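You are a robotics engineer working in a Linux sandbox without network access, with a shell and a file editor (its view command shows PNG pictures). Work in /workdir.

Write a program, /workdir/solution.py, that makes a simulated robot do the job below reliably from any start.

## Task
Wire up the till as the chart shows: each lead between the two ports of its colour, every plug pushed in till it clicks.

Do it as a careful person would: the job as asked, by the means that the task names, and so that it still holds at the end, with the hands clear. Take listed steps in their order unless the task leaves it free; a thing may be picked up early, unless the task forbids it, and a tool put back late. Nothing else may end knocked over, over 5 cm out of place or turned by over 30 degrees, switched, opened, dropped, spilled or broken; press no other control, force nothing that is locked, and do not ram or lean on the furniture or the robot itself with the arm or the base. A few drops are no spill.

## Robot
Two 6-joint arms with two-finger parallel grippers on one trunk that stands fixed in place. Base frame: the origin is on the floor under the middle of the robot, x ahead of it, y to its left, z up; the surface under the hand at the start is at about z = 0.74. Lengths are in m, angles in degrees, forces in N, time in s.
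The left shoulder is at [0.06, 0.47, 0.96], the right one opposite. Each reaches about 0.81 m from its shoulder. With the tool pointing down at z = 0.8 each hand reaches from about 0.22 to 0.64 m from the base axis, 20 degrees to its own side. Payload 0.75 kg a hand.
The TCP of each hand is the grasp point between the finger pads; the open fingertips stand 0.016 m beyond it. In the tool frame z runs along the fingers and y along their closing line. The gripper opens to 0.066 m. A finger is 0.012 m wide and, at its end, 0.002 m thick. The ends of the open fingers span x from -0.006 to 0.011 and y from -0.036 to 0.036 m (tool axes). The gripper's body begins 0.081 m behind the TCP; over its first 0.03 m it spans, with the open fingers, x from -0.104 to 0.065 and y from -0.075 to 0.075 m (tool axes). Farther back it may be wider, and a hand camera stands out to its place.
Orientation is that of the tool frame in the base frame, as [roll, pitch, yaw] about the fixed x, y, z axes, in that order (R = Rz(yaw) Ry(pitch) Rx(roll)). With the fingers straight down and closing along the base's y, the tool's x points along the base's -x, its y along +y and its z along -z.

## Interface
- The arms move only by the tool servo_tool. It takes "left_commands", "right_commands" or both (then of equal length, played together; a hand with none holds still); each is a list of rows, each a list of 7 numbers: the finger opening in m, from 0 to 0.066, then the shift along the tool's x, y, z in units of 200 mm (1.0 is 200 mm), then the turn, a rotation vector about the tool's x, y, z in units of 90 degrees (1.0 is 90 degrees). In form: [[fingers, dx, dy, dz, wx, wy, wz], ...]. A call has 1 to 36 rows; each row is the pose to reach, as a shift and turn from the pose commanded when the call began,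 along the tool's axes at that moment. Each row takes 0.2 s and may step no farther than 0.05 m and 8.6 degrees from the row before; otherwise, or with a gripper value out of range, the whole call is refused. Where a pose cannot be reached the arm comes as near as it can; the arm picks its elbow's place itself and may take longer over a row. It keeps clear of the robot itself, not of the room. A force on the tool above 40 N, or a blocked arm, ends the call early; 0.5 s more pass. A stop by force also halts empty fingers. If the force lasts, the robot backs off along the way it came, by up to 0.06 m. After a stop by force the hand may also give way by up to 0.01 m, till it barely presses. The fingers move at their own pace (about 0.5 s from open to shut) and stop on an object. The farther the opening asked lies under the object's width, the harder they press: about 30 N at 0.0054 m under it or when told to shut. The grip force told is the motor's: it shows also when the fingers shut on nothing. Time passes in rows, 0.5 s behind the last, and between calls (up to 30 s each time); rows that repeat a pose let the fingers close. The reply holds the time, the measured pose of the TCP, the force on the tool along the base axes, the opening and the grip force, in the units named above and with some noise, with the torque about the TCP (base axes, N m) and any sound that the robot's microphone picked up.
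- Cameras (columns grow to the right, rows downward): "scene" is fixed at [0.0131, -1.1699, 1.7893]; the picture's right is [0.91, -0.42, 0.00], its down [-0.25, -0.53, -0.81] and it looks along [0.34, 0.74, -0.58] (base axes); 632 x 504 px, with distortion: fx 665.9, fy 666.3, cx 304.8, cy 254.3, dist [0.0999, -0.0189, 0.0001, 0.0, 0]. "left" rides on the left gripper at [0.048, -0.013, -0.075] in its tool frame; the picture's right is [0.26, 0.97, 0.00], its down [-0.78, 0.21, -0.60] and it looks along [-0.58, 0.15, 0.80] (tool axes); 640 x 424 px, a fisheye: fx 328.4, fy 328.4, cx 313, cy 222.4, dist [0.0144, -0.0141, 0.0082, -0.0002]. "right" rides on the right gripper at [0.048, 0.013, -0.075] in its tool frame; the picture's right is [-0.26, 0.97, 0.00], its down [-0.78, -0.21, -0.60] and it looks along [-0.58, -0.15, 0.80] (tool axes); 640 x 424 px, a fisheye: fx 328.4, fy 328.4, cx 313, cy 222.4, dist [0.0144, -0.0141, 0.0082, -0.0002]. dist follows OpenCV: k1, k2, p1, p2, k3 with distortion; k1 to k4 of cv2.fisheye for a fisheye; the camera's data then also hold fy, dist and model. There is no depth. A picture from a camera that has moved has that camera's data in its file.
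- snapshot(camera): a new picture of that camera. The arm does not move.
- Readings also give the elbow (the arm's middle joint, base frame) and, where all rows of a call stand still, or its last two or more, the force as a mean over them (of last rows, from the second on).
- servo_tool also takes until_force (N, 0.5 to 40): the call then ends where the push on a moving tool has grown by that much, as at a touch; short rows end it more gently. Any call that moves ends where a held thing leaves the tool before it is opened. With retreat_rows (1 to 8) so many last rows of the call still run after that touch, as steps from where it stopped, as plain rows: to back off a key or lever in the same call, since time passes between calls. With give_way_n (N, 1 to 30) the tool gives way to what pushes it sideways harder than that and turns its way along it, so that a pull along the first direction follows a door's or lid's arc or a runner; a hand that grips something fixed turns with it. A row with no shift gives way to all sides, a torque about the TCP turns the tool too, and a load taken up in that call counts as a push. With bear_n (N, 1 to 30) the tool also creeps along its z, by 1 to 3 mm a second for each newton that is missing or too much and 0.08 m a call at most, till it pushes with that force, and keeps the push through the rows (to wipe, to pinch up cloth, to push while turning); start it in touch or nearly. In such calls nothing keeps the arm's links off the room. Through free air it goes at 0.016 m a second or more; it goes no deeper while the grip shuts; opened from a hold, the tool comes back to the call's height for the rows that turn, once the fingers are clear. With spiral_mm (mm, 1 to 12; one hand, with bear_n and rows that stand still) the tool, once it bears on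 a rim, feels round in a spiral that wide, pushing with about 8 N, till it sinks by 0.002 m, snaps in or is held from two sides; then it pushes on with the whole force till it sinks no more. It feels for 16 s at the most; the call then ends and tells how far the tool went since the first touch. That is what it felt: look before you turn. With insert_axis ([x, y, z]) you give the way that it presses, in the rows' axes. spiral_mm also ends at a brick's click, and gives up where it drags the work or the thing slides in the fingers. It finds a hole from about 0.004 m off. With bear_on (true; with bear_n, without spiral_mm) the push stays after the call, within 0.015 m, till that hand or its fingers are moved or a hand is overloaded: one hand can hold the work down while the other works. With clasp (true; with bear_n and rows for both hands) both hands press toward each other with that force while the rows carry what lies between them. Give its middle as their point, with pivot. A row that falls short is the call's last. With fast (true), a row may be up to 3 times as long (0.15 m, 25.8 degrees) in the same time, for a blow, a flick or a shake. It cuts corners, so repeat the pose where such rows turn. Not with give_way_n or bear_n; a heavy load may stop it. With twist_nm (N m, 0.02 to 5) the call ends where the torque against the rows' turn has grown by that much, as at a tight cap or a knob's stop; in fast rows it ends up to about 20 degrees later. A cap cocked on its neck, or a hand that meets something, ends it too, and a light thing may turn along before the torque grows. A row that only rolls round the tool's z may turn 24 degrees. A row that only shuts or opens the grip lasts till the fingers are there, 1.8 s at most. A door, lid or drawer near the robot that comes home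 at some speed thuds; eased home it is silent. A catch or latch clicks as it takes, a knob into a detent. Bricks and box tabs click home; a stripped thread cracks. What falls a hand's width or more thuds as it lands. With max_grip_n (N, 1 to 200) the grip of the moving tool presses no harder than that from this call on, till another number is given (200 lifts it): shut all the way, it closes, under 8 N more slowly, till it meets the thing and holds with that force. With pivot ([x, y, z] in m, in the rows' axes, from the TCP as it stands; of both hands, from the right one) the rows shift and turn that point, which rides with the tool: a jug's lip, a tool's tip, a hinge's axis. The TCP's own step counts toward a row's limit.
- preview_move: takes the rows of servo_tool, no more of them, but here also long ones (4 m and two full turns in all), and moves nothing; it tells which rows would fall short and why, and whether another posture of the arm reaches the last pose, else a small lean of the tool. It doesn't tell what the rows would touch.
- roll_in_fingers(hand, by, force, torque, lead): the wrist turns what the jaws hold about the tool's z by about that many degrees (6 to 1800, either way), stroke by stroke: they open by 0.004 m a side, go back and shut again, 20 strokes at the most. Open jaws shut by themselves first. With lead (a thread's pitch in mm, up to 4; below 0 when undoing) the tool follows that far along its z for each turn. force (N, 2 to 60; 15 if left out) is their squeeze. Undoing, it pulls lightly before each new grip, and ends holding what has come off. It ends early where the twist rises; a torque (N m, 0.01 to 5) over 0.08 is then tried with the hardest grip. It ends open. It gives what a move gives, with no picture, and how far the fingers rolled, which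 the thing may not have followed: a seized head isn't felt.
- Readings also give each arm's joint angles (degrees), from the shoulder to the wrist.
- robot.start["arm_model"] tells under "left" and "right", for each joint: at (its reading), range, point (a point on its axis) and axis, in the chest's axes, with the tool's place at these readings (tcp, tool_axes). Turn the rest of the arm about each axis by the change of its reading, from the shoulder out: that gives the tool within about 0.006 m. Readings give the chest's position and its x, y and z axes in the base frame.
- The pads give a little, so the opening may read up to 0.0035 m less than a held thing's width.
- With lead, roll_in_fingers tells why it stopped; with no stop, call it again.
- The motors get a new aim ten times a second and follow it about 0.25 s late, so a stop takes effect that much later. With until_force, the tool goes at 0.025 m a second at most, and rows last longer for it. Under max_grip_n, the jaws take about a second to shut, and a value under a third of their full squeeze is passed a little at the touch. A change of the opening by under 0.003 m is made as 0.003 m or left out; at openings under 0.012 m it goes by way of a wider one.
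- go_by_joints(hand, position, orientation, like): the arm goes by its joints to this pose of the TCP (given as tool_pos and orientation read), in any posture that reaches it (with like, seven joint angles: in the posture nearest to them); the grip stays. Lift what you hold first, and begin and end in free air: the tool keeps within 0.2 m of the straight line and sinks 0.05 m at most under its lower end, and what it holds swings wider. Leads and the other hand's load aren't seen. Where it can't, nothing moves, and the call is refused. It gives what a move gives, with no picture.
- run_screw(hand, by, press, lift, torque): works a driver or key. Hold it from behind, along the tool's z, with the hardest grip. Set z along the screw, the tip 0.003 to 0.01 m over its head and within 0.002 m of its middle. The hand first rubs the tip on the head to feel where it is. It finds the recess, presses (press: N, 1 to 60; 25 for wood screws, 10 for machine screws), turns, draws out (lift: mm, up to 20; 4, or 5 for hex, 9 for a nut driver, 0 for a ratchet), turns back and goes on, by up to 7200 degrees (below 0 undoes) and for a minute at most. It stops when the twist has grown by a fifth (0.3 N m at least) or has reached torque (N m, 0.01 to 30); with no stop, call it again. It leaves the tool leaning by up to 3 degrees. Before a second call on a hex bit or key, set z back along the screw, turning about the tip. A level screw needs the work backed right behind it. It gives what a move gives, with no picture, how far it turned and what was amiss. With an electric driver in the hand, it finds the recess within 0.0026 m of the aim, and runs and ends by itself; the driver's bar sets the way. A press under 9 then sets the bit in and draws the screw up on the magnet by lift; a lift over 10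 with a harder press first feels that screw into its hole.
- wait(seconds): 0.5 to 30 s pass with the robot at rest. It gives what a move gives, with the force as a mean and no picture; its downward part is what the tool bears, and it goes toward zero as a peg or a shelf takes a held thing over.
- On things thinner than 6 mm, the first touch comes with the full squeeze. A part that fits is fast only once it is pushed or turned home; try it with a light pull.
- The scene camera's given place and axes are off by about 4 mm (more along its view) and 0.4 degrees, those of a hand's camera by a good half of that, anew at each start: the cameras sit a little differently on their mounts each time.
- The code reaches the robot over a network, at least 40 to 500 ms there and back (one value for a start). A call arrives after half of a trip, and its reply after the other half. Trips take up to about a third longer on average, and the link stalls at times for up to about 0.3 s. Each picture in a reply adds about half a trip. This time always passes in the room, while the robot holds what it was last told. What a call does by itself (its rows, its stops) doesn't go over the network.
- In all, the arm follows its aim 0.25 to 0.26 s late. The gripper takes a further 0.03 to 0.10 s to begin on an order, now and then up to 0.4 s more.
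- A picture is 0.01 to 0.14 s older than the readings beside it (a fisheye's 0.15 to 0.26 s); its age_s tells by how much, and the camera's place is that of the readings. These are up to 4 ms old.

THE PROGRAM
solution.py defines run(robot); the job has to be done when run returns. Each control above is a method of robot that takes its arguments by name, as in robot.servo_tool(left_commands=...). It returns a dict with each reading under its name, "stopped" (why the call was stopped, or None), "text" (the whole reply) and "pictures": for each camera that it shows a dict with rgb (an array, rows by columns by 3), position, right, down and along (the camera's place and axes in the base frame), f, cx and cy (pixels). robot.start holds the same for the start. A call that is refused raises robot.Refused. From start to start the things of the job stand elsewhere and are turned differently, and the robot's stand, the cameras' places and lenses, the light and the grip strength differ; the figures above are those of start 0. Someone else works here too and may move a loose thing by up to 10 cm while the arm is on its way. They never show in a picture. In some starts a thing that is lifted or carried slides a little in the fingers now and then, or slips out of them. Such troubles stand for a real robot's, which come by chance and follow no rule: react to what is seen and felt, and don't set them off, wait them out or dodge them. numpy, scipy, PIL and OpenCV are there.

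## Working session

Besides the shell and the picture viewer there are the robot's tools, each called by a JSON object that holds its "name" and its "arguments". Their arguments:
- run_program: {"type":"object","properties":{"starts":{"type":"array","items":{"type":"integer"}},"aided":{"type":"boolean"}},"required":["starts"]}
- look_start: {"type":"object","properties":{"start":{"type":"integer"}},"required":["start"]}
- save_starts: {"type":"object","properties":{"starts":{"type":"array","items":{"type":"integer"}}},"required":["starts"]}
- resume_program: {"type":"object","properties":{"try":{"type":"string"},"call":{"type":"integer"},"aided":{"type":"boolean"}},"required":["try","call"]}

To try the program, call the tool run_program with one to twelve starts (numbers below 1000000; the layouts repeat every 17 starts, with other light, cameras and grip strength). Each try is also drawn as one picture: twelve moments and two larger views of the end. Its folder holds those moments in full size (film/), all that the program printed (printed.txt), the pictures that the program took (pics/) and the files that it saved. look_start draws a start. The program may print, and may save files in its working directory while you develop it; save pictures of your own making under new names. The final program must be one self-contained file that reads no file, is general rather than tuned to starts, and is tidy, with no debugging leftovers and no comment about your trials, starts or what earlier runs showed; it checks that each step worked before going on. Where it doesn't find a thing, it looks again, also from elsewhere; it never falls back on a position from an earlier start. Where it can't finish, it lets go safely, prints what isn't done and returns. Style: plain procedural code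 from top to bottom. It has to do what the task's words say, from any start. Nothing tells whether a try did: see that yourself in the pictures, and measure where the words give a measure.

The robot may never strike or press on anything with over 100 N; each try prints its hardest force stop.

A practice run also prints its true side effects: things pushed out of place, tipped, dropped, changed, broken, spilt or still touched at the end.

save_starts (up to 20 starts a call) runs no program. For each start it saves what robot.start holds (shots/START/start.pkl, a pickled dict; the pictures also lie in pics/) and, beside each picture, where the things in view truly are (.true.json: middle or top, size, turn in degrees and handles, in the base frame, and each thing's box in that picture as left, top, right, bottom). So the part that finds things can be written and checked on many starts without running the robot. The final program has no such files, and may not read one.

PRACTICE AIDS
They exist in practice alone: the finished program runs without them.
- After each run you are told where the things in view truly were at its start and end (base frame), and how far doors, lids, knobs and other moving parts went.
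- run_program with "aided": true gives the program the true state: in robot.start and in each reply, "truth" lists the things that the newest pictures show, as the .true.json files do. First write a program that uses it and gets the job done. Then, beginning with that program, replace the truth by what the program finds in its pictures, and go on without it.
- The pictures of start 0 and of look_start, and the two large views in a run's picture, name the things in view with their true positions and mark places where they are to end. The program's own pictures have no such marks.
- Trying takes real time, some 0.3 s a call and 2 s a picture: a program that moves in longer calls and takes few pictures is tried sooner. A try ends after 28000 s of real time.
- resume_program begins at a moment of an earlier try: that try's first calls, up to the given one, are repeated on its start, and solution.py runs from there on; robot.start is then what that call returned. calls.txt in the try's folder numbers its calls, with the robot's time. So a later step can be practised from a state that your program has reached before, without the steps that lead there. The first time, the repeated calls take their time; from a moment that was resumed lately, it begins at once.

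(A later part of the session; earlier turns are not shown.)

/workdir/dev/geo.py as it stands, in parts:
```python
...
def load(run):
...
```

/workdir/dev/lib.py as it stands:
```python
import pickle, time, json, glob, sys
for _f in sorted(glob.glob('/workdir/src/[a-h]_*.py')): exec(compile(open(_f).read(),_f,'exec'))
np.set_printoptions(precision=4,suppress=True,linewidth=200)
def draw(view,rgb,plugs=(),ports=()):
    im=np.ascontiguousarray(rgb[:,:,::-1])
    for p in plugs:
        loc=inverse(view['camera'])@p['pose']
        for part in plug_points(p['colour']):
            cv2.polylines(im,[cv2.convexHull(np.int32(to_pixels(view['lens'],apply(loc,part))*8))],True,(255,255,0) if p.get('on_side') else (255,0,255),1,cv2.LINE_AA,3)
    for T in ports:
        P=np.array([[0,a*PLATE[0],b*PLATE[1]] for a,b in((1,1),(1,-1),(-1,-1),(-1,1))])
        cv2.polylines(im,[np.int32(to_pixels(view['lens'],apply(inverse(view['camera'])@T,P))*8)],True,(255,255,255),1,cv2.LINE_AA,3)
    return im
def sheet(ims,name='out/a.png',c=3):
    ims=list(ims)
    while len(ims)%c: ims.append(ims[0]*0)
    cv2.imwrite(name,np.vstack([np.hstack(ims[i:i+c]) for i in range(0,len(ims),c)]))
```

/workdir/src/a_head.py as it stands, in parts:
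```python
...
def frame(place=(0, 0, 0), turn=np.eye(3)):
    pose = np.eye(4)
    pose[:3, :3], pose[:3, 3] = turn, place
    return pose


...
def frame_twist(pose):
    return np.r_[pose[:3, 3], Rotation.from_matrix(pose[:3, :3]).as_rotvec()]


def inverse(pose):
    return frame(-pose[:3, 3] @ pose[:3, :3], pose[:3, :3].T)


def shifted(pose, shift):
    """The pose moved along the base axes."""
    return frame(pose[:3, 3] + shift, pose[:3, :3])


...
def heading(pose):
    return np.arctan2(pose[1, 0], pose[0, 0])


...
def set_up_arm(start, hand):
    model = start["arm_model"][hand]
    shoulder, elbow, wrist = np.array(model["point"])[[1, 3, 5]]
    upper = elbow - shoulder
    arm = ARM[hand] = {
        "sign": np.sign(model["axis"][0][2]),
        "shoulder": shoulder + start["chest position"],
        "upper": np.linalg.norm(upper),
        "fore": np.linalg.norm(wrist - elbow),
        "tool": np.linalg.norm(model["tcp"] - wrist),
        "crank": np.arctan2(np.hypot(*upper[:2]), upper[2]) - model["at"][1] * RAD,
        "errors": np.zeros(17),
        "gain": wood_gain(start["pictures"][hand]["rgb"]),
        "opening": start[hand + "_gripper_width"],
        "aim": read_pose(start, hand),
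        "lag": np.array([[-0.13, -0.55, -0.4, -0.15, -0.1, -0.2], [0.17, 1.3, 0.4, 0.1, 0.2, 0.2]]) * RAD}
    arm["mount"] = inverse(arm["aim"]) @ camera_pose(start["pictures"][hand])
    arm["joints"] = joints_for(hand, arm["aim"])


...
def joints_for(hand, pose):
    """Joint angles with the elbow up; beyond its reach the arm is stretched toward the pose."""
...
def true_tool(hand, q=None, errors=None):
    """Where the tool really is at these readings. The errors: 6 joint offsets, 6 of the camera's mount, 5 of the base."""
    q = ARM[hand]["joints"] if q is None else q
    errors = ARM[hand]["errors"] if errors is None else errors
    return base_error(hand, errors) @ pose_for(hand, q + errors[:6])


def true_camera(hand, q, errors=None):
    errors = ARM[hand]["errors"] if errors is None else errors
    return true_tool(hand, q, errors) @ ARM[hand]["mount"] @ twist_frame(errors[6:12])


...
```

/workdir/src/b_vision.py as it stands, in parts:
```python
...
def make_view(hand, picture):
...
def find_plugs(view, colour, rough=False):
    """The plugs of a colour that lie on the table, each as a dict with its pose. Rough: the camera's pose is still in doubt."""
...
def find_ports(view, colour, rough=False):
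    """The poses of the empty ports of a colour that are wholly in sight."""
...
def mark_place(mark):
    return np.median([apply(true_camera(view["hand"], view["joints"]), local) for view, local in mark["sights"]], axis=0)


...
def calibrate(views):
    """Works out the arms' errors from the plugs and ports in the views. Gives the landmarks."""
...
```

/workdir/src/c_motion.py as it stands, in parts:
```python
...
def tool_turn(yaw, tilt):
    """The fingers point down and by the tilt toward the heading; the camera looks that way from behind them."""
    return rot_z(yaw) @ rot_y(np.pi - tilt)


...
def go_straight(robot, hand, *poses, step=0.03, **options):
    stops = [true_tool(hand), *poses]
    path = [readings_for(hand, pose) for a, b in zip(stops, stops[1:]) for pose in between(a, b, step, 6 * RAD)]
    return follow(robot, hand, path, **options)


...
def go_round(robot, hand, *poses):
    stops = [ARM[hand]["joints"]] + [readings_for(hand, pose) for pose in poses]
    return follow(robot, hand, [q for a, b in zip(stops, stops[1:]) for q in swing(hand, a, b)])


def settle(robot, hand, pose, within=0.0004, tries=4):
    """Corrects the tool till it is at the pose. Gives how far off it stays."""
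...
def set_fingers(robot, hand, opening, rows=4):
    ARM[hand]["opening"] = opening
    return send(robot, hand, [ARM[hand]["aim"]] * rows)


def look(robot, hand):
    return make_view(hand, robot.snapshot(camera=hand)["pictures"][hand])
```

```bash
cd /workdir && cat > dev/rec.py <<'EOF'
# ---- development only
import pickle, time, copy, traceback
np.set_printoptions(precision=4,suppress=True,linewidth=200)
LOG=[]
class Rec:
    def __init__(s,robot):
        s.r=robot; s.start=robot.start; s.Refused=robot.Refused; s.n=0
        LOG.append(s.keep('start',{},robot.start))
    def keep(s,name,kw,r):
        d=dict(r); d['pictures']={c:dict(p) for c,p in r.get('pictures',{}).items()}; d['call']=name; d['kw']=kw; d['arm']=copy.deepcopy(ARM); return d
    def __getattr__(s,name):
        def f(**kw):
            r=getattr(s.r,name)(**kw); s.n+=1; LOG.append(s.keep(name,kw,r)); return r
        return f
def dump(): pickle.dump(LOG,open('log.pkl','wb'))
def extra(r): return [l for l in r['text'].split('\n') if l.split(':')[0] not in r or 'reach' in l or 'sound' in l or 'stopped' in l]
def show(tag,r,h,ref=None):
    T=true_tool(h); a=ARM[h]
    e='' if ref is None else (frame_twist(inverse(ref)@T)*[1e3,1e3,1e3,1/RAD,1/RAD,1/RAD]).round(1)
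    print(f'[{len(LOG)-1}]',tag,h,'t',r['time_s'],(T[:3,3]*1000).round(1),e,'dq',((a['joints']-joints_for(h,a['aim']))/RAD).round(2),'F',r.get(h+'_mean force',r[h+'_ft_force']),'w',r[h+'_gripper_width'],r[h+'_gripper_force'],r['stopped'],extra(r))
def pp(T): return f"{(T[:3,3]*1000).round(1)} {Rotation.from_matrix(T[:3,:3]).as_euler('xyz',degrees=True).round(1)}"
def run(robot):
    try: main(Rec(robot))
    except Exception: traceback.print_exc(file=__import__('sys').stdout)
    dump()
EOF
cat > dev/build.sh <<'EOF'
#!/bin/bash
# dev/build.sh experiment
cd /workdir; cat src/[a-h]_*.py dev/rec.py dev/$1.py > solution.py; python -m py_compile solution.py && wc -l solution.py
EOF
chmod +x dev/build.sh
cat > dev/e3.py <<'EOF'
SURVEY=[(0.28,0.03,0.96,0,-10),(0.31,0.02,0.88,-10,20),(0.33,-0.02,0.93,60,0),(0.33,0.28,0.93,-60,0),(0.31,0.28,0.88,10,20),(0.28,0.25,0.96,0,-10)]
SIDE={'left':1,'right':-1}
def spot(h,x,y,z,yaw,t): return frame((x,y*SIDE[h],z),tool_turn(yaw*SIDE[h]*RAD,t*RAD))
def park(robot,h): go_round(robot,h,spot(h,0.28,0.42,1.0,0,0))
def main(robot):
    for h in HANDS: set_up_arm(robot.start,h)
    views=[]
    park(robot,'left')
    for h in ('right','left'):
        for s in SURVEY:
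            T=spot(h,*s); show('survey',go_round(robot,h,T),h,T); views.append(look(robot,h))
        if h=='right': park(robot,h)
    marks,res=calibrate(views); print(res)
    for h in HANDS:
        e=ARM[h]['errors']; print(h,(e[:6]/RAD).round(2),(e[6:9]*1000).round(1),(e[9:12]/RAD).round(2),(e[12:15]*1000).round(1),(e[15:]/RAD).round(2))
    for m in sorted(marks,key=lambda m:m['kind']): print('  ',m['kind'],len(m['sights']),mark_place(m))
    h='left'; c='yellow'; tilt=20*RAD
    v=views[-1]; v['camera']=true_camera(h,v['joints'])
    P=min(find_plugs(v,c),key=lambda p:p['pose'][0,3])['pose']; print('plug',pp(P))
    port=min([mark_place(m) for m in marks if m['kind']==('port',c)],key=lambda p:p[1])
    def grasp(P): 
        R=tool_turn(heading(P),tilt); p=P[:3,3]-R[:,2]*0.012-P[:3,0]*0.002
        return frame(p,R)
    ARM[h]['opening']=0.036
    G=grasp(P); back=-G[:3,2]
    T=shifted(G,back*0.06); go_round(robot,h,shifted(T,(0,0,0.05))); show('over',go_straight(robot,h,T),h,T)
    for d in (0.025,0.012):
        P=min(find_plugs(look(robot,h),c),key=lambda p:gap(p['pose'],P))['pose']; print('plug',pp(P))
        G=grasp(P); T=shifted(G,back*d); show('near',go_straight(robot,h,T),h,T)
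    P=min(find_plugs(look(robot,h),c),key=lambda p:gap(p['pose'],P))['pose']; print('plug',pp(P))
    G=grasp(P)
    for dz in (4,2,0,-1,-2,-3,-4):
        T=shifted(G,(0,0,dz/1000)); lag=ARM[h]['lag'].copy(); show(f'down {dz}',go_straight(robot,h,T),h,T); ARM[h]['lag']=lag
    look(robot,h)
    show('up',go_straight(robot,h,G),h,G)
    show('close',set_fingers(robot,h,0.0,6),h,G)
    v=look(robot,h); Q,rim=fit(v,c,plug_rim,P,(0.003,0.003,0.003,5,5,5)); print('held',pp(Q),rim,pp(inverse(true_tool(h))@Q))
    T=shifted(G,(0,0,0.06)); show('lift',go_straight(robot,h,T),h,T)
    v=look(robot,h); H=inverse(G)@Q; Q,rim=fit(v,c,plug_rim,true_tool(h)@H,(0.003,0.003,0.003,5,5,5)); H=inverse(true_tool(h))@Q; print('held',pp(Q),rim,pp(H))
    S=frame(port)
    for d in (0.07,0.04,0.02,0.008):
        T=S@frame((-d-0.028,0,0))@inverse(H)
        if d==0.07: go_straight(robot,h,shifted(T,(0,0,0.02)))
        show(f'port {d}',go_straight(robot,h,T),h,T); print(settle(robot,h,T))
        v=look(robot,h); Q,rim=fit(v,c,plug_rim,true_tool(h)@H,(0.003,0.003,0.003,5,5,5)); H=inverse(true_tool(h))@Q; print('held',pp(Q),rim,pp(H))
        S2,rim=fit(v,c,plate_rim,S,(0.005,0.005,0.002,0.3,0.3,6)); print('port',pp(S2),rim)
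        if rim>0.05: S=S2
    pickle.dump((ARM,S,H),open('state.pkl','wb')); print('call',robot.n)
    lag=ARM[h]['lag'].copy()
    for d in (4,2,0,-2,-4,-6,-8,-10,-12,-14,-17,-20,-24,-28):
        T=S@frame((-d/1000-0.028,0,0))@inverse(H); r=go_straight(robot,h,T); ARM[h]['lag']=lag; show(f'in {d}',r,h,T)
        print('   tip',pp(inverse(S)@true_tool(h)@H@frame((0.028,0,0))))
        if d in(0,-8,-14,-28): look(robot,h)
        if r['stopped'] or 'click' in r['text']: break
    look(robot,h)
    show('open',set_fingers(robot,h,0.036),h)
    go_straight(robot,h,true_tool(h)@frame((0,0,-0.05)))
    look(robot,h)
EOF
dev/build.sh e3
```

```text
690 solution.py
```

{"name": "run_program", "arguments": {"starts": [0], "aided": true}}

```text
start 0: the program ran to its end; ended at 1 s after 1 calls; force stops 0; side effects: none; picture: runs/005_start0/film.png
truly, at the start (base frame, m): yellow lead middle [0.45, 0.235, 0.743]; yellow plug middle [0.405, 0.101, 0.746], turned 164.0 degrees; yellow plug middle [0.451, 0.087, 0.746], turned 164.0 degrees; red lead middle [0.376, 0.342, 0.743]; red plug middle [0.338, 0.202, 0.746], turned 174.0 degrees; red plug middle [0.386, 0.197, 0.746], turned 175.0 degrees; blue lead middle [0.28, -0.233, 0.743]; blue plug middle [0.259, -0.089, 0.746], turned -1.0 degrees; blue plug middle [0.307, -0.09, 0.746], turned -1.0 degrees; green lead middle [0.364, -0.125, 0.743]; green plug middle [0.276, -0.01, 0.746], turned 26.0 degrees; green plug middle [0.319, 0.011, 0.746], turned 26.0 degrees; receipt printer middle [0.582, 0.152, 0.807], turned -90.0 degrees; till computer middle [0.619, -0.083, 0.868], turned -90.0 degrees
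truly, at the end (base frame, m): yellow lead middle [0.45, 0.235, 0.743]; yellow plug middle [0.405, 0.101, 0.746], turned 164.0 degrees; yellow plug middle [0.451, 0.087, 0.746], turned 164.0 degrees; red lead middle [0.376, 0.342, 0.743]; red plug middle [0.338, 0.202, 0.746], turned 174.0 degrees; red plug middle [0.386, 0.197, 0.746], turned 175.0 degrees; blue lead middle [0.28, -0.233, 0.743]; blue plug middle [0.259, -0.089, 0.746], turned -1.0 degrees; blue plug middle [0.307, -0.09, 0.746], turned -1.0 degrees; green lead middle [0.364, -0.125, 0.743]; green plug middle [0.276, -0.01, 0.746], turned 26.0 degrees; green plug middle [0.319, 0.011, 0.746], turned 26.0 degrees; receipt printer middle [0.582, 0.152, 0.807], turned -90.0 degrees; till computer middle [0.619, -0.083, 0.868], turned -90.0 degrees
Traceback (most recent call last):
  File "solution.py", line 630, in run
    try: main(Rec(robot))
         ~~~~^^^^^^^^^^^^
  File "solution.py", line 640, in main
    park(robot,'left')
    ~~~~^^^^^^^^^^^^^^
  File "solution.py", line 636, in park
    def park(robot,h): go_round(robot,h,spot(h,0.28,0.42,1.0,0,0))
                       ~~~~~~~~^^^^^^^^^^^^^^^^^^^^^^^^^^^^^^^^^^^
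  File "solution.py", line 587, in go_round
    return follow(robot, hand, [q for a, b in zip(stops, stops[1:]) for q in swing(hand, a, b)])
  File "solution.py", line 566, in follow
    reply = send(robot, hand, aims + aims[-1:] * rest, **options)
  File "solution.py", line 548, in send
    reply = take_readings(robot.servo_tool(**{hand + "_commands": rows}, **options))
                          ~~~~~~~~~~~~~~~~^^^^^^^^^^^^^^^^^^^^^^^^^^^^^^^^^^^^^^^^^
  File "solution.py", line 620, in f
    r=getattr(s.r,name)(**kw); s.n+=1; LOG.append(s.keep(name,kw,r)); return r
Refused: 0.0661 is not a number from 0 to 0.066
```

```bash
cd /workdir && sed -i 's/"opening": start\[hand + "_gripper_width"\],/"opening": 0.066,/' src/a_head.py && dev/build.sh e3
```

```text
690 solution.py
```

{"name": "run_program", "arguments": {"starts": [0], "aided": true}}

```text
start 0: the program ran to its end; ended at 230 s after 96 calls; force stops 2, the hardest at 58 N; side effects: none; picture: runs/006_start0/film.png
truly, at the start (base frame, m): yellow lead middle [0.45, 0.235, 0.743]; yellow plug middle [0.405, 0.101, 0.746], turned 164.0 degrees; yellow plug middle [0.451, 0.087, 0.746], turned 164.0 degrees; red lead middle [0.376, 0.342, 0.743]; red plug middle [0.338, 0.202, 0.746], turned 174.0 degrees; red plug middle [0.386, 0.197, 0.746], turned 175.0 degrees; blue lead middle [0.28, -0.233, 0.743]; blue plug middle [0.259, -0.089, 0.746], turned -1.0 degrees; blue plug middle [0.307, -0.09, 0.746], turned -1.0 degrees; green lead middle [0.364, -0.125, 0.743]; green plug middle [0.276, -0.01, 0.746], turned 26.0 degrees; green plug middle [0.319, 0.011, 0.746], turned 26.0 degrees; receipt printer middle [0.582, 0.152, 0.807], turned -90.0 degrees; till computer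 middle [0.619, -0.083, 0.868], turned -90.0 degrees
truly, at the end (base frame, m): yellow lead middle [0.45, 0.235, 0.743]; yellow plug middle [0.405, 0.101, 0.746], turned 164.0 degrees; yellow plug middle [0.451, 0.087, 0.746], turned 164.0 degrees; red lead middle [0.376, 0.342, 0.743]; blue lead middle [0.28, -0.233, 0.743]; blue plug middle [0.259, -0.089, 0.746], turned -1.0 degrees; blue plug middle [0.307, -0.09, 0.746], turned -1.0 degrees; green lead middle [0.364, -0.125, 0.743]; green plug middle [0.276, -0.01, 0.746], turned 26.0 degrees; green plug middle [0.319, 0.011, 0.746], turned 26.0 degrees; counter scale middle [0.572, -0.367, 0.788], turned -115.0 degrees
egrees)']
   tip [-524.3  361.2  761.2] [130.6  46.  113.1]
[85] in -12 left t 216.1 [ -19.4  526.9 1559.6] [ 269.4  385.5 -848.4  -25.6  115.2   10.7] dq [  42.95 -124.62   17.32 -227.66   18.15  -76.83] F [-3.1, 2.8, -13.8] w 0.0 0.2 None ['left hand out of reach, approached as far as the arm can: row 1 (row 1: joint 4 at its end (1 is at the shoulder); short by 0.044 m and 4.0 degrees)']
   tip [-526.3  361.5  760.8] [130.   46.3 112.8]
[86] in -14 left t 217.7 [  54.5  524.9 1504.7] [ 220.4  383.5 -772.4  -27.8  102.6   28. ] dq [  56.64 -133.75   45.64 -178.71  -30.2   -33.35] F [1.1, 0.6, 7.5] w 0.0 0.1 None ['left hand out of reach, approached as far as the arm can: row 3 (row 3: joint 5 at its end (1 is at the shoulder); short by 0.017 m and 4.0 degrees)']
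   tip [-445.6  358.9  701.3] [128.1  56.5  95.6]
[88] in -17 left t 219.6 [  55.6  524.4 1503.9] [ 222.4  382.6 -772.4  -28.1  102.4   28.4] dq [  56.32 -134.61   45.79 -287.86   -8.03 -105.17] F [-2.1, 2.2, -0.7] w 0.0 0.1 None ['left hand out of reach, approached as far as the arm can: row 1 (row 1: joint 5 at its end (1 is at the shoulder); short by 0.019 m and 7.0 degrees)']
   tip [-444.3  358.4  700.5] [128.   56.5  95.1]
[89] in -20 left t 220.8 [  68.1  523.1 1502.6] [ 213.7  382.1 -768.   -28.1  104.4   32.6] dq [  57.78 -133.57   48.53 -269.95  -17.09  -91.43] F [6.9, -3.3, 12.3] w 0.0 0.1 None ['left hand out of reach, approached as far as the arm can: row 1 (row 1: joint 5 at its end (1 is at the shoulder); short by 0.007 m and 4.0 degrees)']
   tip [-432.3  357.   699.7] [134.8  56.7  98.7]
[90] in -24 left t 222.1 [  71.8  526.5 1500. ] [ 215.4  384.9 -765.2  -28.9  105.3   36.9] dq [  59.59 -136.18   52.23 -261.23  -20.92  -82.94] F [5.6, -2.7, 12.1] w 0.0 0.2 None ['left hand out of reach, approached as far as the arm can: row 1 (row 1: joint 5 at its end (1 is at the shoulder); short by 0.008 m and 4.0 degrees)']
   tip [-428.3  360.7  697.4] [139.9  56.7 100.1]
[91] in -28 left t 223.6 [  81.1  534.5 1492.6] [ 214.3  392.2 -755.6  -30.4  106.2   45.4] dq [  61.82 -139.5    58.47 -250.    -25.64  -75.56] F [4.8, -4.3, 10.7] w 0.0 0.0 None ['left hand out of reach, approached as far as the arm can: row 2 (row 2: joint 5 at its end (1 is at the shoulder); short by 0.016 m and 7.0 degrees)']
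   tip [-418.1  369.3  690.6] [149.2  56.9 102.3]
[94] open left t 227.0 [  80.7  534.9 1492.4]  dq [  61.79 -139.65   58.67 -249.97  -25.64  -75.57] F [4.86, -3.67, 9.42] w 0.0361 0.0 None []
```

```bash
cd /workdir && cut -c1-330 runs/006_start0/printed.txt | head -80
```

```text
[2] survey right t 6.2 [280.3 -29.9 962.9] [ 0.2  0.1 -2.9 -0.3 -0.2 -0. ] dq [ 0.15 -0.85 -0.47 -0.17  0.21  0.24] F [0.88, 2.91, 4.3] w 0.0661 0.0 None []
[4] survey right t 10.4 [309.2 -21.9 875.9] [ 2.5 -1.7  3.5  0.7  0.3 -0. ] dq [-0.08  1.55 -0.37 -0.02  0.52  0.08] F [6.84, 15.04, -2.65] w 0.0661 0.1 None []
[6] survey right t 15.6 [330.3  20.8 931. ] [ 0.5  0.7 -1.  -0.2  0.3  0. ] dq [ 0.14 -0.75  0.41 -0.07 -0.16  0.04] F [-10.9, -19.51, -3.59] w 0.0661 0.1 None []
[9] survey right t 26.7 [ 330.2 -279.6  932.8] [-0.4  0.  -2.8 -0.1 -1.   0.2] dq [-0.13  0.81 -0.12  0.6  -0.01  0.03] F [9.17, 7.56, -0.15] w 0.0661 0.0 None []
[11] survey right t 34.2 [ 311.2 -279.4  881.4] [-1.5  0.8 -0.9 -0.3 -0.   0. ] dq [-0.46  0.67 -0.31  0.9  -0.08 -0.64] F [7.46, 7.66, -2.57] w 0.0661 0.1 None []
[13] survey right t 38.6 [ 278.9 -250.3  959.1] [ 0.9 -0.3  1.1  0.1  0.3 -0.3] dq [-0.25 -1.11  0.6   0.5  -0.35 -0.59] F [-8.15, -6.06, -2.63] w 0.0661 0.1 None []
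[16] survey left t 47.3 [278.5  28.4 957.4] [ 1.  -1.6  2.8 -0.7  0.1 -0.1] dq [-0.03 -0.1  -0.27 -0.38  0.5  -0.11] F [-8.81, 15.39, -4.43] w 0.0661 0.0 None []
[18] survey left t 51.4 [309.9  20.7 873.9] [ 2.3  0.7  5.7 -0.6  0.5 -0.1] dq [-0.08  1.91 -0.87  0.13  0.73  0.02] F [6.5, -15.14, -2.41] w 0.0661 0.0 None []
[20] survey left t 56.7 [327.4 -22.5 932.7] [ 3.5  1.  -2.7  0.5  0.2  0.6] dq [ 0.22  0.   -0.34 -0.39  0.34 -0.2 ] F [-11.99, 21.2, -4.79] w 0.0661 0.0 None []
[23] survey left t 67.4 [329.1 279.1 932.4] [-0.3 -1.2 -2.4  0.1 -1.1 -0.6] dq [ 0.11  0.93 -0.34  0.24 -0.04 -0.09] F [9.04, -7.46, 0.5] w 0.0661 0.1 None []
[25] survey left t 75.0 [311.1 280.7 881.3] [-1.6  0.5 -0.8 -0.   0.1  0.2] dq [-0.26  0.81 -0.55  0.74  0.21 -0.92] F [8.11, -7.2, -1.8] w 0.0661 0.0 None []
[27] survey left t 79.4 [277.5 252.2 958.5] [ 2.2  2.2  1.9 -0.6 -0.1 -0.5] dq [ 0.26 -0.76  0.44 -0.09  0.07  0.36] F [-7.55, 5.82, -3.18] w 0.0661 0.0 None []
0.1197787395120464
left [-1.59 -0.18 -0.09  4.89 -0.53 -0.92] [-1.3 -0.5  3.2] [ 0.02 -0.07 -0.02] [ 0.2  1.9 -2.6] [-0.17 -0.19]
right [-0.7   0.1  -0.16  1.29 -0.07  2.05] [-0.5  0.4  0.2] [-0.1  -0.02  0.01] [-0.2 -1.9  0.1] [-0.22 -0.17]
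   ('plug', 'blue') 2 [ 0.5595 -0.0184  0.7487]
   ('plug', 'blue') 1 [ 0.3102 -0.0929  0.7466]
   ('plug', 'green') 5 [0.3223 0.0096 0.7452]
   ('plug', 'green') 3 [ 0.2781 -0.0117  0.7459]
   ('plug', 'red') 3 [0.3887 0.1957 0.7481]
   ('plug', 'red') 3 [0.3413 0.2003 0.7482]
   ('plug', 'yellow') 6 [0.4534 0.087  0.7488]
   ('plug', 'yellow') 4 [0.4077 0.1024 0.7486]
   ('plug', 'yellow') 1 [0.5346 0.3047 0.7481]
   ('port', 'blue') 6 [ 0.5204 -0.0161  0.7855]
   ('port', 'blue') 5 [0.4962 0.0997 0.7841]
   ('port', 'green') 6 [ 0.5205 -0.156   0.7863]
   ('port', 'green') 3 [ 0.5091 -0.278   0.7828]
   ('port', 'red') 2 [ 0.5205 -0.086   0.7856]
   ('port', 'yellow') 4 [0.4953 0.1995 0.7842]
plug [531.5 196.2 747.2] [-1.1  0.2 90.3]
[30] over left t 103.6 [529.5 160.4 882.4] [-14.5   2.2 -66.5   2.4   1.9  -0.7] dq [ 1.86 -8.34 -3.85 -0.19  5.42 -0.19] F [11.2, -10.5, 4.5] w 0.0357 0.0 stopped in row 4 (left hand): the force on the tool passed its limit at 58 N (the readings are from after the stop); the commanded pose is now the measured one ['stopped in r
plug [409.2 100.  749. ] [  -0.8   -0.4 -106.2]
[32] near left t 105.9 [523.5 161.9 912.9] [  43.6   90.1 -153.3   51.6    5.4  150.6] dq [ -0.63  22.01 -70.19 -40.35  62.38 212.33] F [0.6, -1.2, -5.2] w 0.0361 0.0 None ['left hand out of reach, approached as far as the arm can: row 2 (row 2: the arm is stretched; short by 0.025 m and 3.0 degrees)']
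plug [406.6 101.5 747.3] [  79.    -6.2 -106.6]
[34] near left t 109.3 [479.4 201.6 958. ] [  43.3   39.9 -216.2   51.3   39.3  119.5] dq [  8.09  -8.92 -26.17 -73.8   39.61 148.65] F [-7.4, 7.0, -2.9] w 0.0361 0.1 None ['left hand out of reach, approached as far as the arm can: row 7 (row 7: joint 6 at its end (1 is at the shoulder); short by 0.003 m and 4.0 degrees)']
plug [407.5  98.4 746.6] [  -4.7   -0.6 -106.7]
[36] down 4 left t 111.2 [480.6 200.5 961.4] [  37.7   40.6 -226.    50.7   39.8  119.1] dq [   4.06   -2.62  -35.84 -104.33   44.53  126.48] F [-9.6, 11.1, -4.1] w 0.0361 0.0 None ['left hand out of reach, approached as far as the arm can: row 1 (row 1: joint 6 at its end (1 is at the shoulder); short by 0.009 m and 8.0 degrees
[37] down 2 left t 112.5 [480.8 200.3 961.7] [  36.8   40.9 -228.2   50.6   39.9  119.1] dq [   4.26   -4.39  -33.7  -107.75   43.42   91.03] F [-7.9, 8.9, -3.6] w 0.0361 0.0 None ['left hand out of reach, approached as far as the arm can: row 1 (row 1: joint 6 at its end (1 is at the shoulder); short by 0.005 m and 6.0 degrees)
[39] down 0 left t 122.0 [482.  199.9 964.1] [  35.2   42.1 -232.3   50.4   39.9  118.5] dq [  11.34    3.03 -105.12   28.55   40.74  195.71] F [-4.0, 3.0, 0.4] w 0.0361 0.1 None ['left hand out of reach, approached as far as the arm can: row 1 (row 1: joint 6 at its end (1 is at the shoulder); short by 0.007 m and 7.0 degrees)'
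[40] down -1 left t 126.0 [ 207.7   18.3 1102.3] [-250.  -168.2 -276.5    8.6   65.8 -157.2] dq [ 14.48  11.21 -78.66 -16.5   84.56 181.52] F [-11.5, 18.2, -7.8] w 0.0361 0.0 None ['left hand out of reach, approached as far as the arm can: row 15 (row 15: joint 5 at its end (1 is at the shoulder); short by 0.025 m and 8.0 degree
[41] down -2 left t 127.3 [ 214.7   14.2 1094.5] [-249.5 -160.3 -269.5    9.2   61.2 -155.2] dq [   4.24   11.99 -100.45  -23.42  103.69  300.44] F [-2.7, 3.8, 0.2] w 0.0361 0.0 None ['left hand out of reach, approached as far as the arm can: row 1 (row 1: joint 5 at its end (1 is at the shoulder); short by 0.012 m and 3.0 degre
[42] down -3 left t 128.5 [ 216.6   15.5 1083.9] [-244.5 -158.9 -261.1    7.7   62.4 -155.5] dq [   4.55   13.74 -103.85  -19.69  110.21  312.48] F [11.5, -18.7, 6.0] w 0.0361 0.1 None ['left hand out of reach, approached as far as the arm can: row 1 (row 1: joint 5 at its end (1 is at the shoulder); short by 0.038 m and 7.0 deg
[43] down -4 left t 129.7 [ 217.7   17.  1082.3] [-242.7 -158.3 -261.2    6.6   62.4 -155.8] dq [   4.3    12.22 -100.82  -22.33  107.8   304.81] F [12.3, -20.3, 4.8] w 0.0361 0.1 None ['left hand out of reach, approached as far as the arm can: row 1 (row 1: joint 5 at its end (1 is at the shoulder); short by 0.034 m and 7.0 deg
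[45] up left t 131.8 [ 216.1   20.5 1084.7] [-239.4 -160.8 -260.7    6.    62.5 -156.1] dq [   4.28   11.35 -100.37  -21.06  109.02  308.43] F [13.5, -21.1, 6.6] w 0.0361 0.1 None ['left hand out of reach, approached as far as the arm can: row 1 (row 1: joint 5 at its end (1 is at the shoulder); short by 0.036 m and 7.0 degrees)
[46] close left t 134.2 [ 215.8   21.2 1084.4] [-238.8 -161.2 -260.6    5.8   62.8 -156. ] dq [  4.27  11.2  -99.97 -21.09 109.04 308.33] F [13.94, -21.41, 6.17] w 0.0 23.3 None []
held [410.1 101.1 748.1] [  -5.7   -1.5 -106.4] 0.08388282646454344 [-298.4 -246.8   85.6] [-140.5  -12.3  -25.6]
[48] lift left t 136.7 [ 199.8   21.1 1111.9] [-232.  -176.5 -228.4   20.4   60.7 -139. ] dq [  20.04    2.5  -145.11  164.24   73.74  298.89] F [-3.4, 3.8, -7.2] w 0.0 23.4 None ['left hand out of reach, approached as far as the arm can: row 3 (row 3: joint 5 at its end (1 is at the shoulder); short by 0.007 m and 4.0 degrees)'
held [ 190.8   21.6 1106.9] [42.8 56.5 67.4] 0.0 [ 0.8  1.8 10.2] [174.4 -18.5 179.6]
[51] port 0.07 left t 141.8 [ 263.9  137.  1200.5] [  -6.1  -20.  -430.8  -34.    55.3 -100.8] dq [ 28.29  -2.51  31.26 112.23  59.04 107.38] F [-2.6, 1.9, -5.7] w 0.0 23.1 None ['left hand out of reach, approached as far as the arm can: row 4 (row 4: joint 5, 6 at its end (1 is at the shoulder); short by 0.006 m and 8.0 degrees
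0.4383302610000345
held [ 259.4  130.5 1201.6] [ 36.2  20.4 123.1] 0.0 [ 0.8  1.8 10.2] [174.4 -18.5 179.6]
port [495.3 199.5 784.2] [0. 0. 0.] 0.0
[57] port 0.04 left t 148.7 [ 262.5  130.5 1211.5] [  19.9  -25.6 -451.8  -32.9   62.   -98.6] dq [  2.18   4.68  -9.58 187.75  90.44 103.56] F [6.8, -6.9, 9.1] w 0.0 23.3 None ['left hand out of reach, approached as far as the arm can: row 1 (row 1: joint 5, 6 at its end (1 is at the shoulder); short by 0.019 m and 5.0 degrees)
0.4083782733471129
held [ 195.6  143.9 1138.4] [-138.7   42.4 -112.3] 0.008360346118505465 [ 1.2 -0.3 11.2] [ 168.5  -19.9 -174.5]
port [495.3 199.5 784.2] [0. 0. 0.] 0.0
[63] port 0.02 left t 164.1 [ 482.1   60.5 1142.9] [-153.7  -80.  -333.6  114.8   88.3   -3. ] dq [ -12.35  129.57 -126.72  160.59   -3.56  135.46] F [-5.8, 2.8, 2.6] w 0.0 23.5 None ['left hand out of reach, approached as far as the arm can: row 8 (row 8: joint 2 at its end (1 is at the shoulder); short by 0.02 m and 4.0 degree
0.26013141727778755
held [244.5 304.3 902.5] [-75.9  42.7  28.4] 0.012843969910701952 [ 3.7 -1.2 11.7] [173.7 -20.7 170.9]
port [496.9 198.5 784. ] [ 0.  -0.   1.4] 0.10460746386818268
[69] port 0.008 left t 179.2 [147.8 448.2 933.8] [ 288.4  229.5 -209.7   41.5   97.8  -13.6] dq [ 36.87  43.27  22.82 147.91  62.38  56.64] F [-5.8, -1.5, 0.2] w 0.0 23.0 None ["left hand out of reach, approached as far as the arm can: row 21 (row 21: the arm would meet the robot's body; short by 0.007 m and 3.0 degrees)"]
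0.5957558002864202
held [ 363.7  591.5 1239.7] [139.4  58.3  -9.4] 0.0 [ 3.7 -1.2 11.7] [173.7 -20.7 170.9]
port [496.9 198.5 784. ] [ 0.  -0.   1.4] 0.0
call 74
[75] in 4 left t 193.3 [ 186.5  517.8 1338.4] [ 134.9  368.3 -565.8 -104.2   62.6   42.7] dq [  83.64  -94.7    21.94 -120.96   84.01 -234.32] F [-4.2, 7.1, -5.0] w 0.0 0.0 None ['left hand out of reach, approached as far as the arm can: row 10 (row 10: joint 5 at its end (1 is at the shoulder); short by 0.02 m and 6.0 degrees)'
   tip [-283.3  351.3  556.4] [129.8  12.4  35.1]
[76] in 2 left t 199.5 [ 639.2  581.5 1310.1] [-262.9  482.3 -374.1 -154.3   30.2   28.5] dq [-180.66   40.54 -129.52 -173.43  -20.19  -70.02] F [-9.3, -1.5, 0.0] w 0.0 0.1 None ['left hand out of reach, approached as far as the arm can: row 26 (row 26: the arm is stretched; short by 0.007 m and 4.0 degrees)']
   tip [174.  385.6 546.7] [158.5 -20.2   5.4]
[77] in 0 left t 202.7 [ 310.7  622.4 1614.1] [ -49.4  531.  -768.2 -109.4  120.1    5. ] dq [  22.85  -42.79  -32.15 -305.34   -3.05  -99.74] F [-6.0, -2.0, -4.5] w 0.0 0.0 None ['left hand out of reach, approached as far as the arm can: row 10 (row 10: the arm is stretched; short by 0.007 m and 1.0 degrees)']
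   tip [-179.4  453.9  847.7] [142.4 -16.2  82.7]
[79] in -2 left t 205.5 [ 269.1  499.3 1559.9] [ -12.4  396.1 -746.9  -70.   138.     4.2] dq [  62.24  -74.97  -36.65 -316.86   24.84  -57.82] F [14.3, -0.9, 12.9] w 0.0 0.1 None ['left hand out of reach, approached as far as the arm can: row 4 (row 4: joint 4 at its end (1 is at the shoulder); short by 0.012 m and 2.0 degrees)
   tip [-236.2  331.9  784.3] [140.    2.6 108. ]
[80] in -4 left t 207.4 [ 308.1  550.  1639.8] [ -64.4  463.4 -802.5  -51.9  157.9   20.2] dq [-151.02  -71.71  -75.57  -75.35  -29.24 -161.38] F [-5.2, -1.7, -5.0] w 0.0 0.1 None ['left hand out of reach, approached as far as the arm can: row 4 (row 4: the arm is stretched; short by 0.011 m and 2.0 degrees)']
   tip [-198.8  378.8  865.8] [159.4   3.1 122.8]
[81] in -6 left t 208.8 [ 347.3  483.  1637.9] [-109.9  402.2 -795.1  -61.7  159.6   24.6] dq [  62.81   -8.7  -110.47 -341.1   -35.56    2.34] F [0.7, -0.4, 2.7] w 0.0 0.0 None ['left hand out of reach, approached as far as the arm can: row 2 (row 2: joint 4 at its end (1 is at the shoulder); short by 0.012 m and 1.0 degrees)']
   tip [-158.   312.1  866.7] [162.9  -2.1 117.4]
[82] in -8 left t 212.1 [ -80.4  563.7 1651.6] [ 298.4  429.6 -949.9  -38.7  127.     4.6] dq [   4.35  -96.74 -111.13 -284.54   -0.66   -6.68] F [-1.0, -1.5, -3.7] w 0.0 0.1 None ['left hand out of reach, approached as far as the arm can: row 10 (row 10: the arm is stretched; short by 0.007 m and 1.0 degrees)']
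   tip [-588.5  402.1  861.5] [133.3  29.1 115.7]
```

View /workdir/runs/006_start0/film.png

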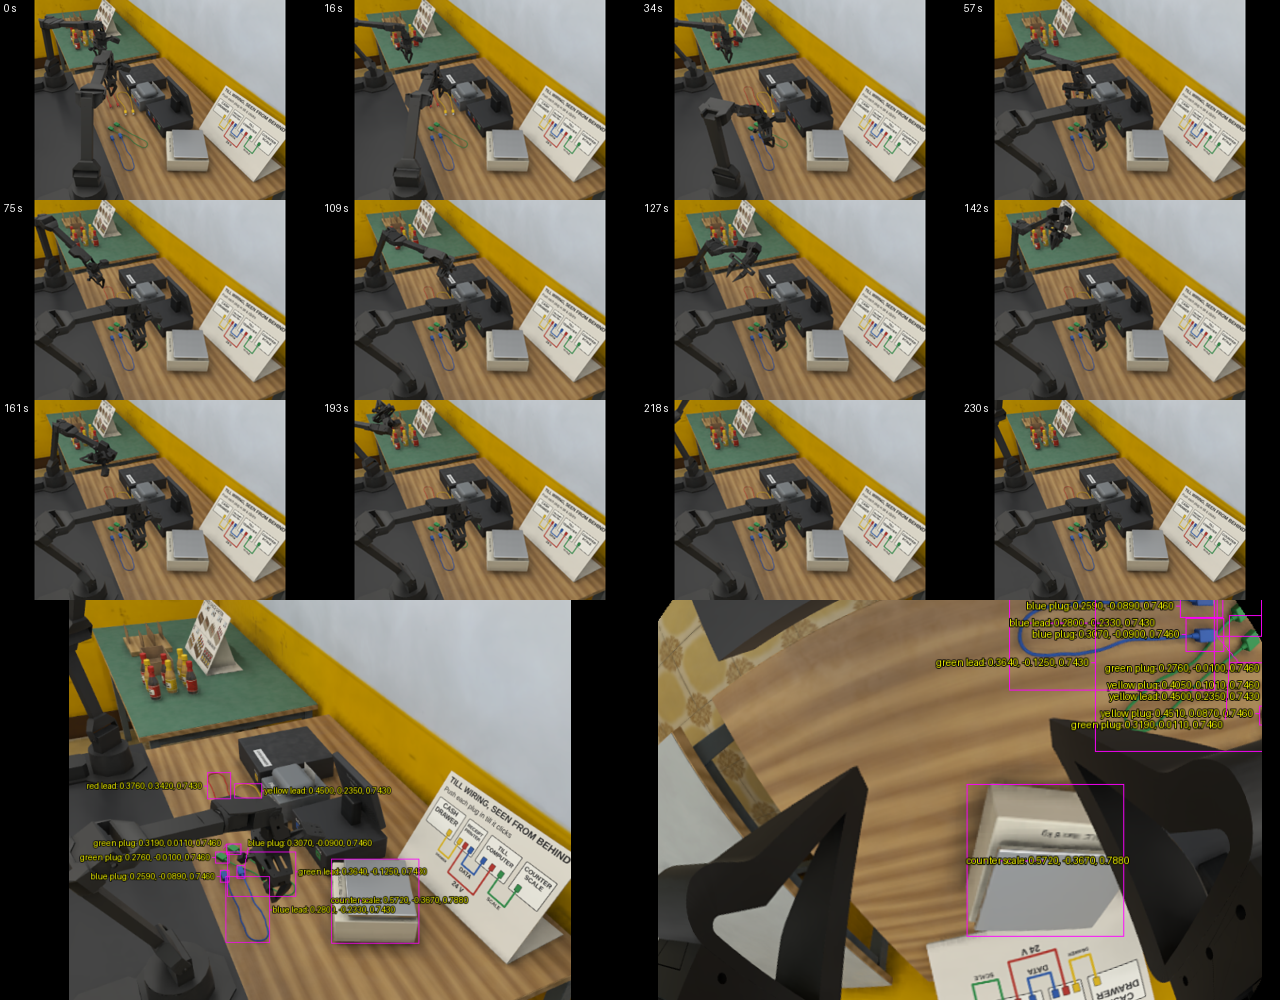

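```bash
cd /workdir && cat > dev/t11.py <<'EOF'
exec(open('dev/lib.py').read())
L=pickle.load(open(sys.argv[1]+'/log.pkl','rb'))
ARM.update(L[int(sys.argv[2])]['arm'])
ims=[]
for i,d in enumerate(L[:int(sys.argv[2])]):
    if d['call']!='snapshot': continue
    for h,p in d['pictures'].items():
        v=make_view(h,p); pl=[x for c in COLOURS for x in find_plugs(v,c)]; po=[x for c in COLOURS for x in find_ports(v,c)]
        ims.append(draw(v,p['rgb'],pl,po))
sheet(ims[:12])
EOF
python dev/t11.py runs/006_start0 29; grep -o "stopped in row 4 (left hand).*" runs/006_start0/printed.txt | head -2
```

```text
stopped in row 4 (left hand): the force on the tool passed its limit at 58 N (the readings are from after the stop); the commanded pose is now the measured one ['stopped in row 4 (left hand): the force on the tool passed its limit at 58 N (the readings are from after the stop); the commanded pose is now the measured one']
```

View /workdir/out/a.png

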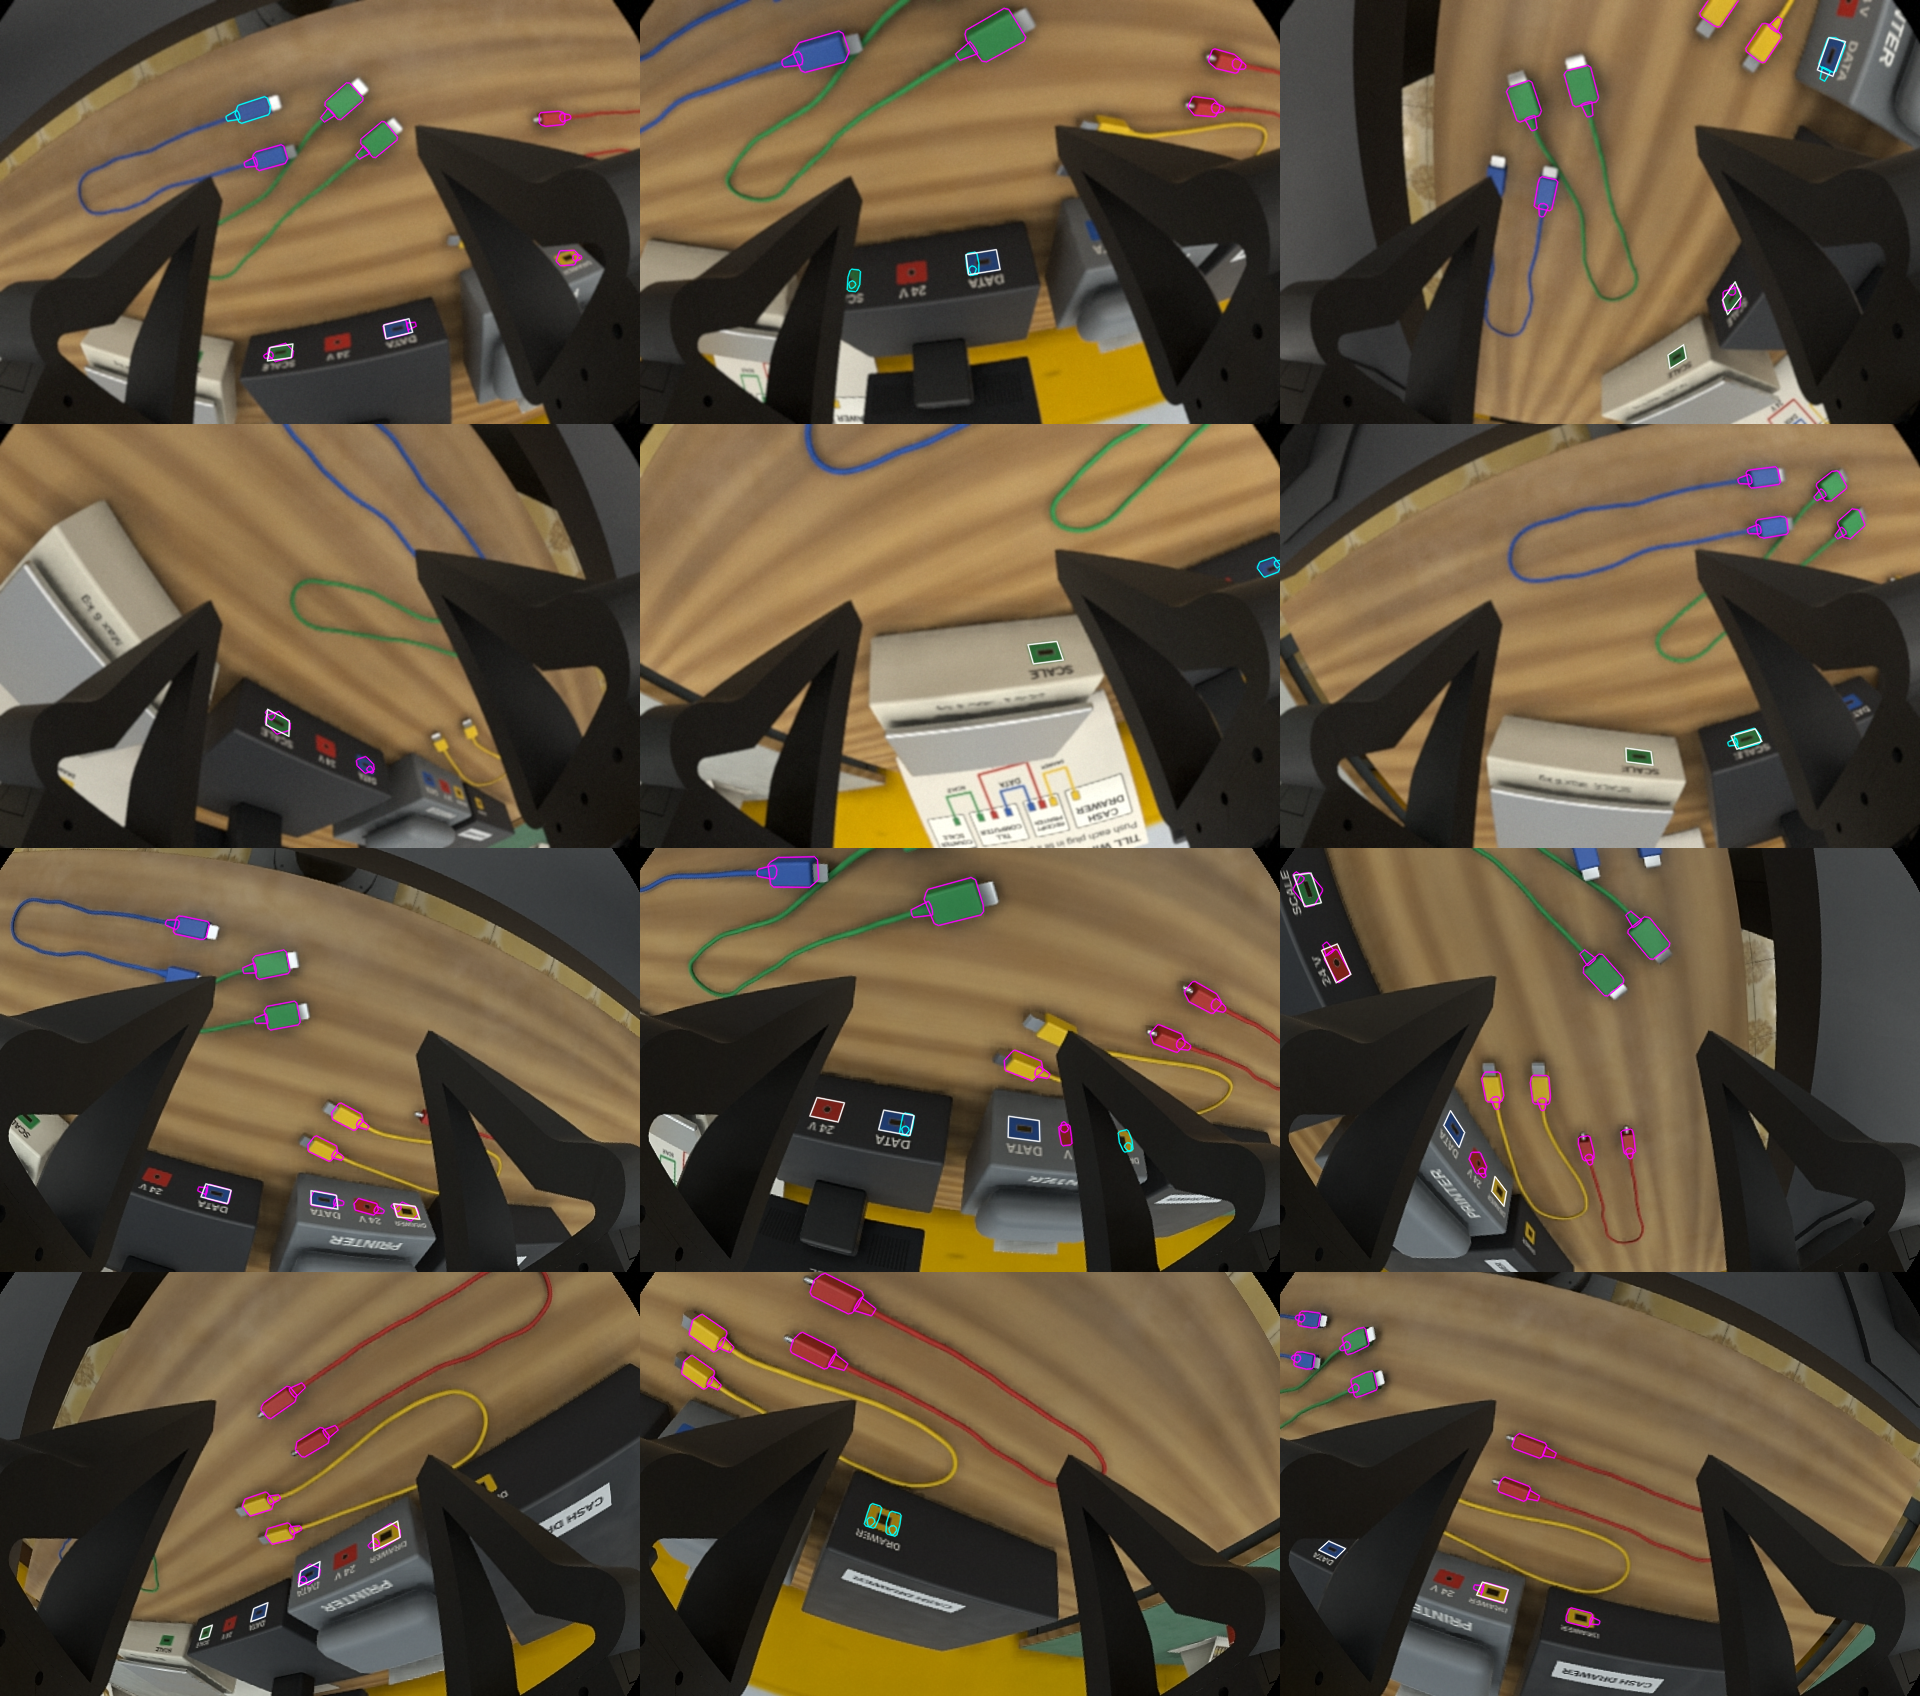

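```bash
cd /workdir && cat > dev/t12.py <<'EOF'
exec(open('dev/lib.py').read())
L=pickle.load(open('runs/006_start0/log.pkl','rb'))
ARM.update(L[29]['arm'])
P=[(h,p) for d in L[:29] if d['call']=='snapshot' for h,p in d['pictures'].items()]
ims=[]
for k,(x,y),c in ((10,(242,248),'yellow'),(11,(300,345),'yellow'),(11,(212,321),'yellow'),(1,(271,272),'red'),(7,(187,262),'red'),(4,(405,229),'green'),(9,(385,263),'yellow'),(7,(383,281),'blue')):
    h,p=P[k]; v=make_view(h,p)
    im=cv2.resize(p['rgb'][y-25:y+25,x-30:x+30,::-1],None,fx=6,fy=6,interpolation=cv2.INTER_CUBIC)
    m=cv2.resize(np.uint8(v['mask'][c][y-25:y+25,x-30:x+30])*255,None,fx=6,fy=6,interpolation=0)
    ims.append(np.vstack([im,cv2.cvtColor(m,cv2.COLOR_GRAY2BGR)]))
sheet(ims,c=4)
EOF
python dev/t12.py
```

```text
(no output)
```

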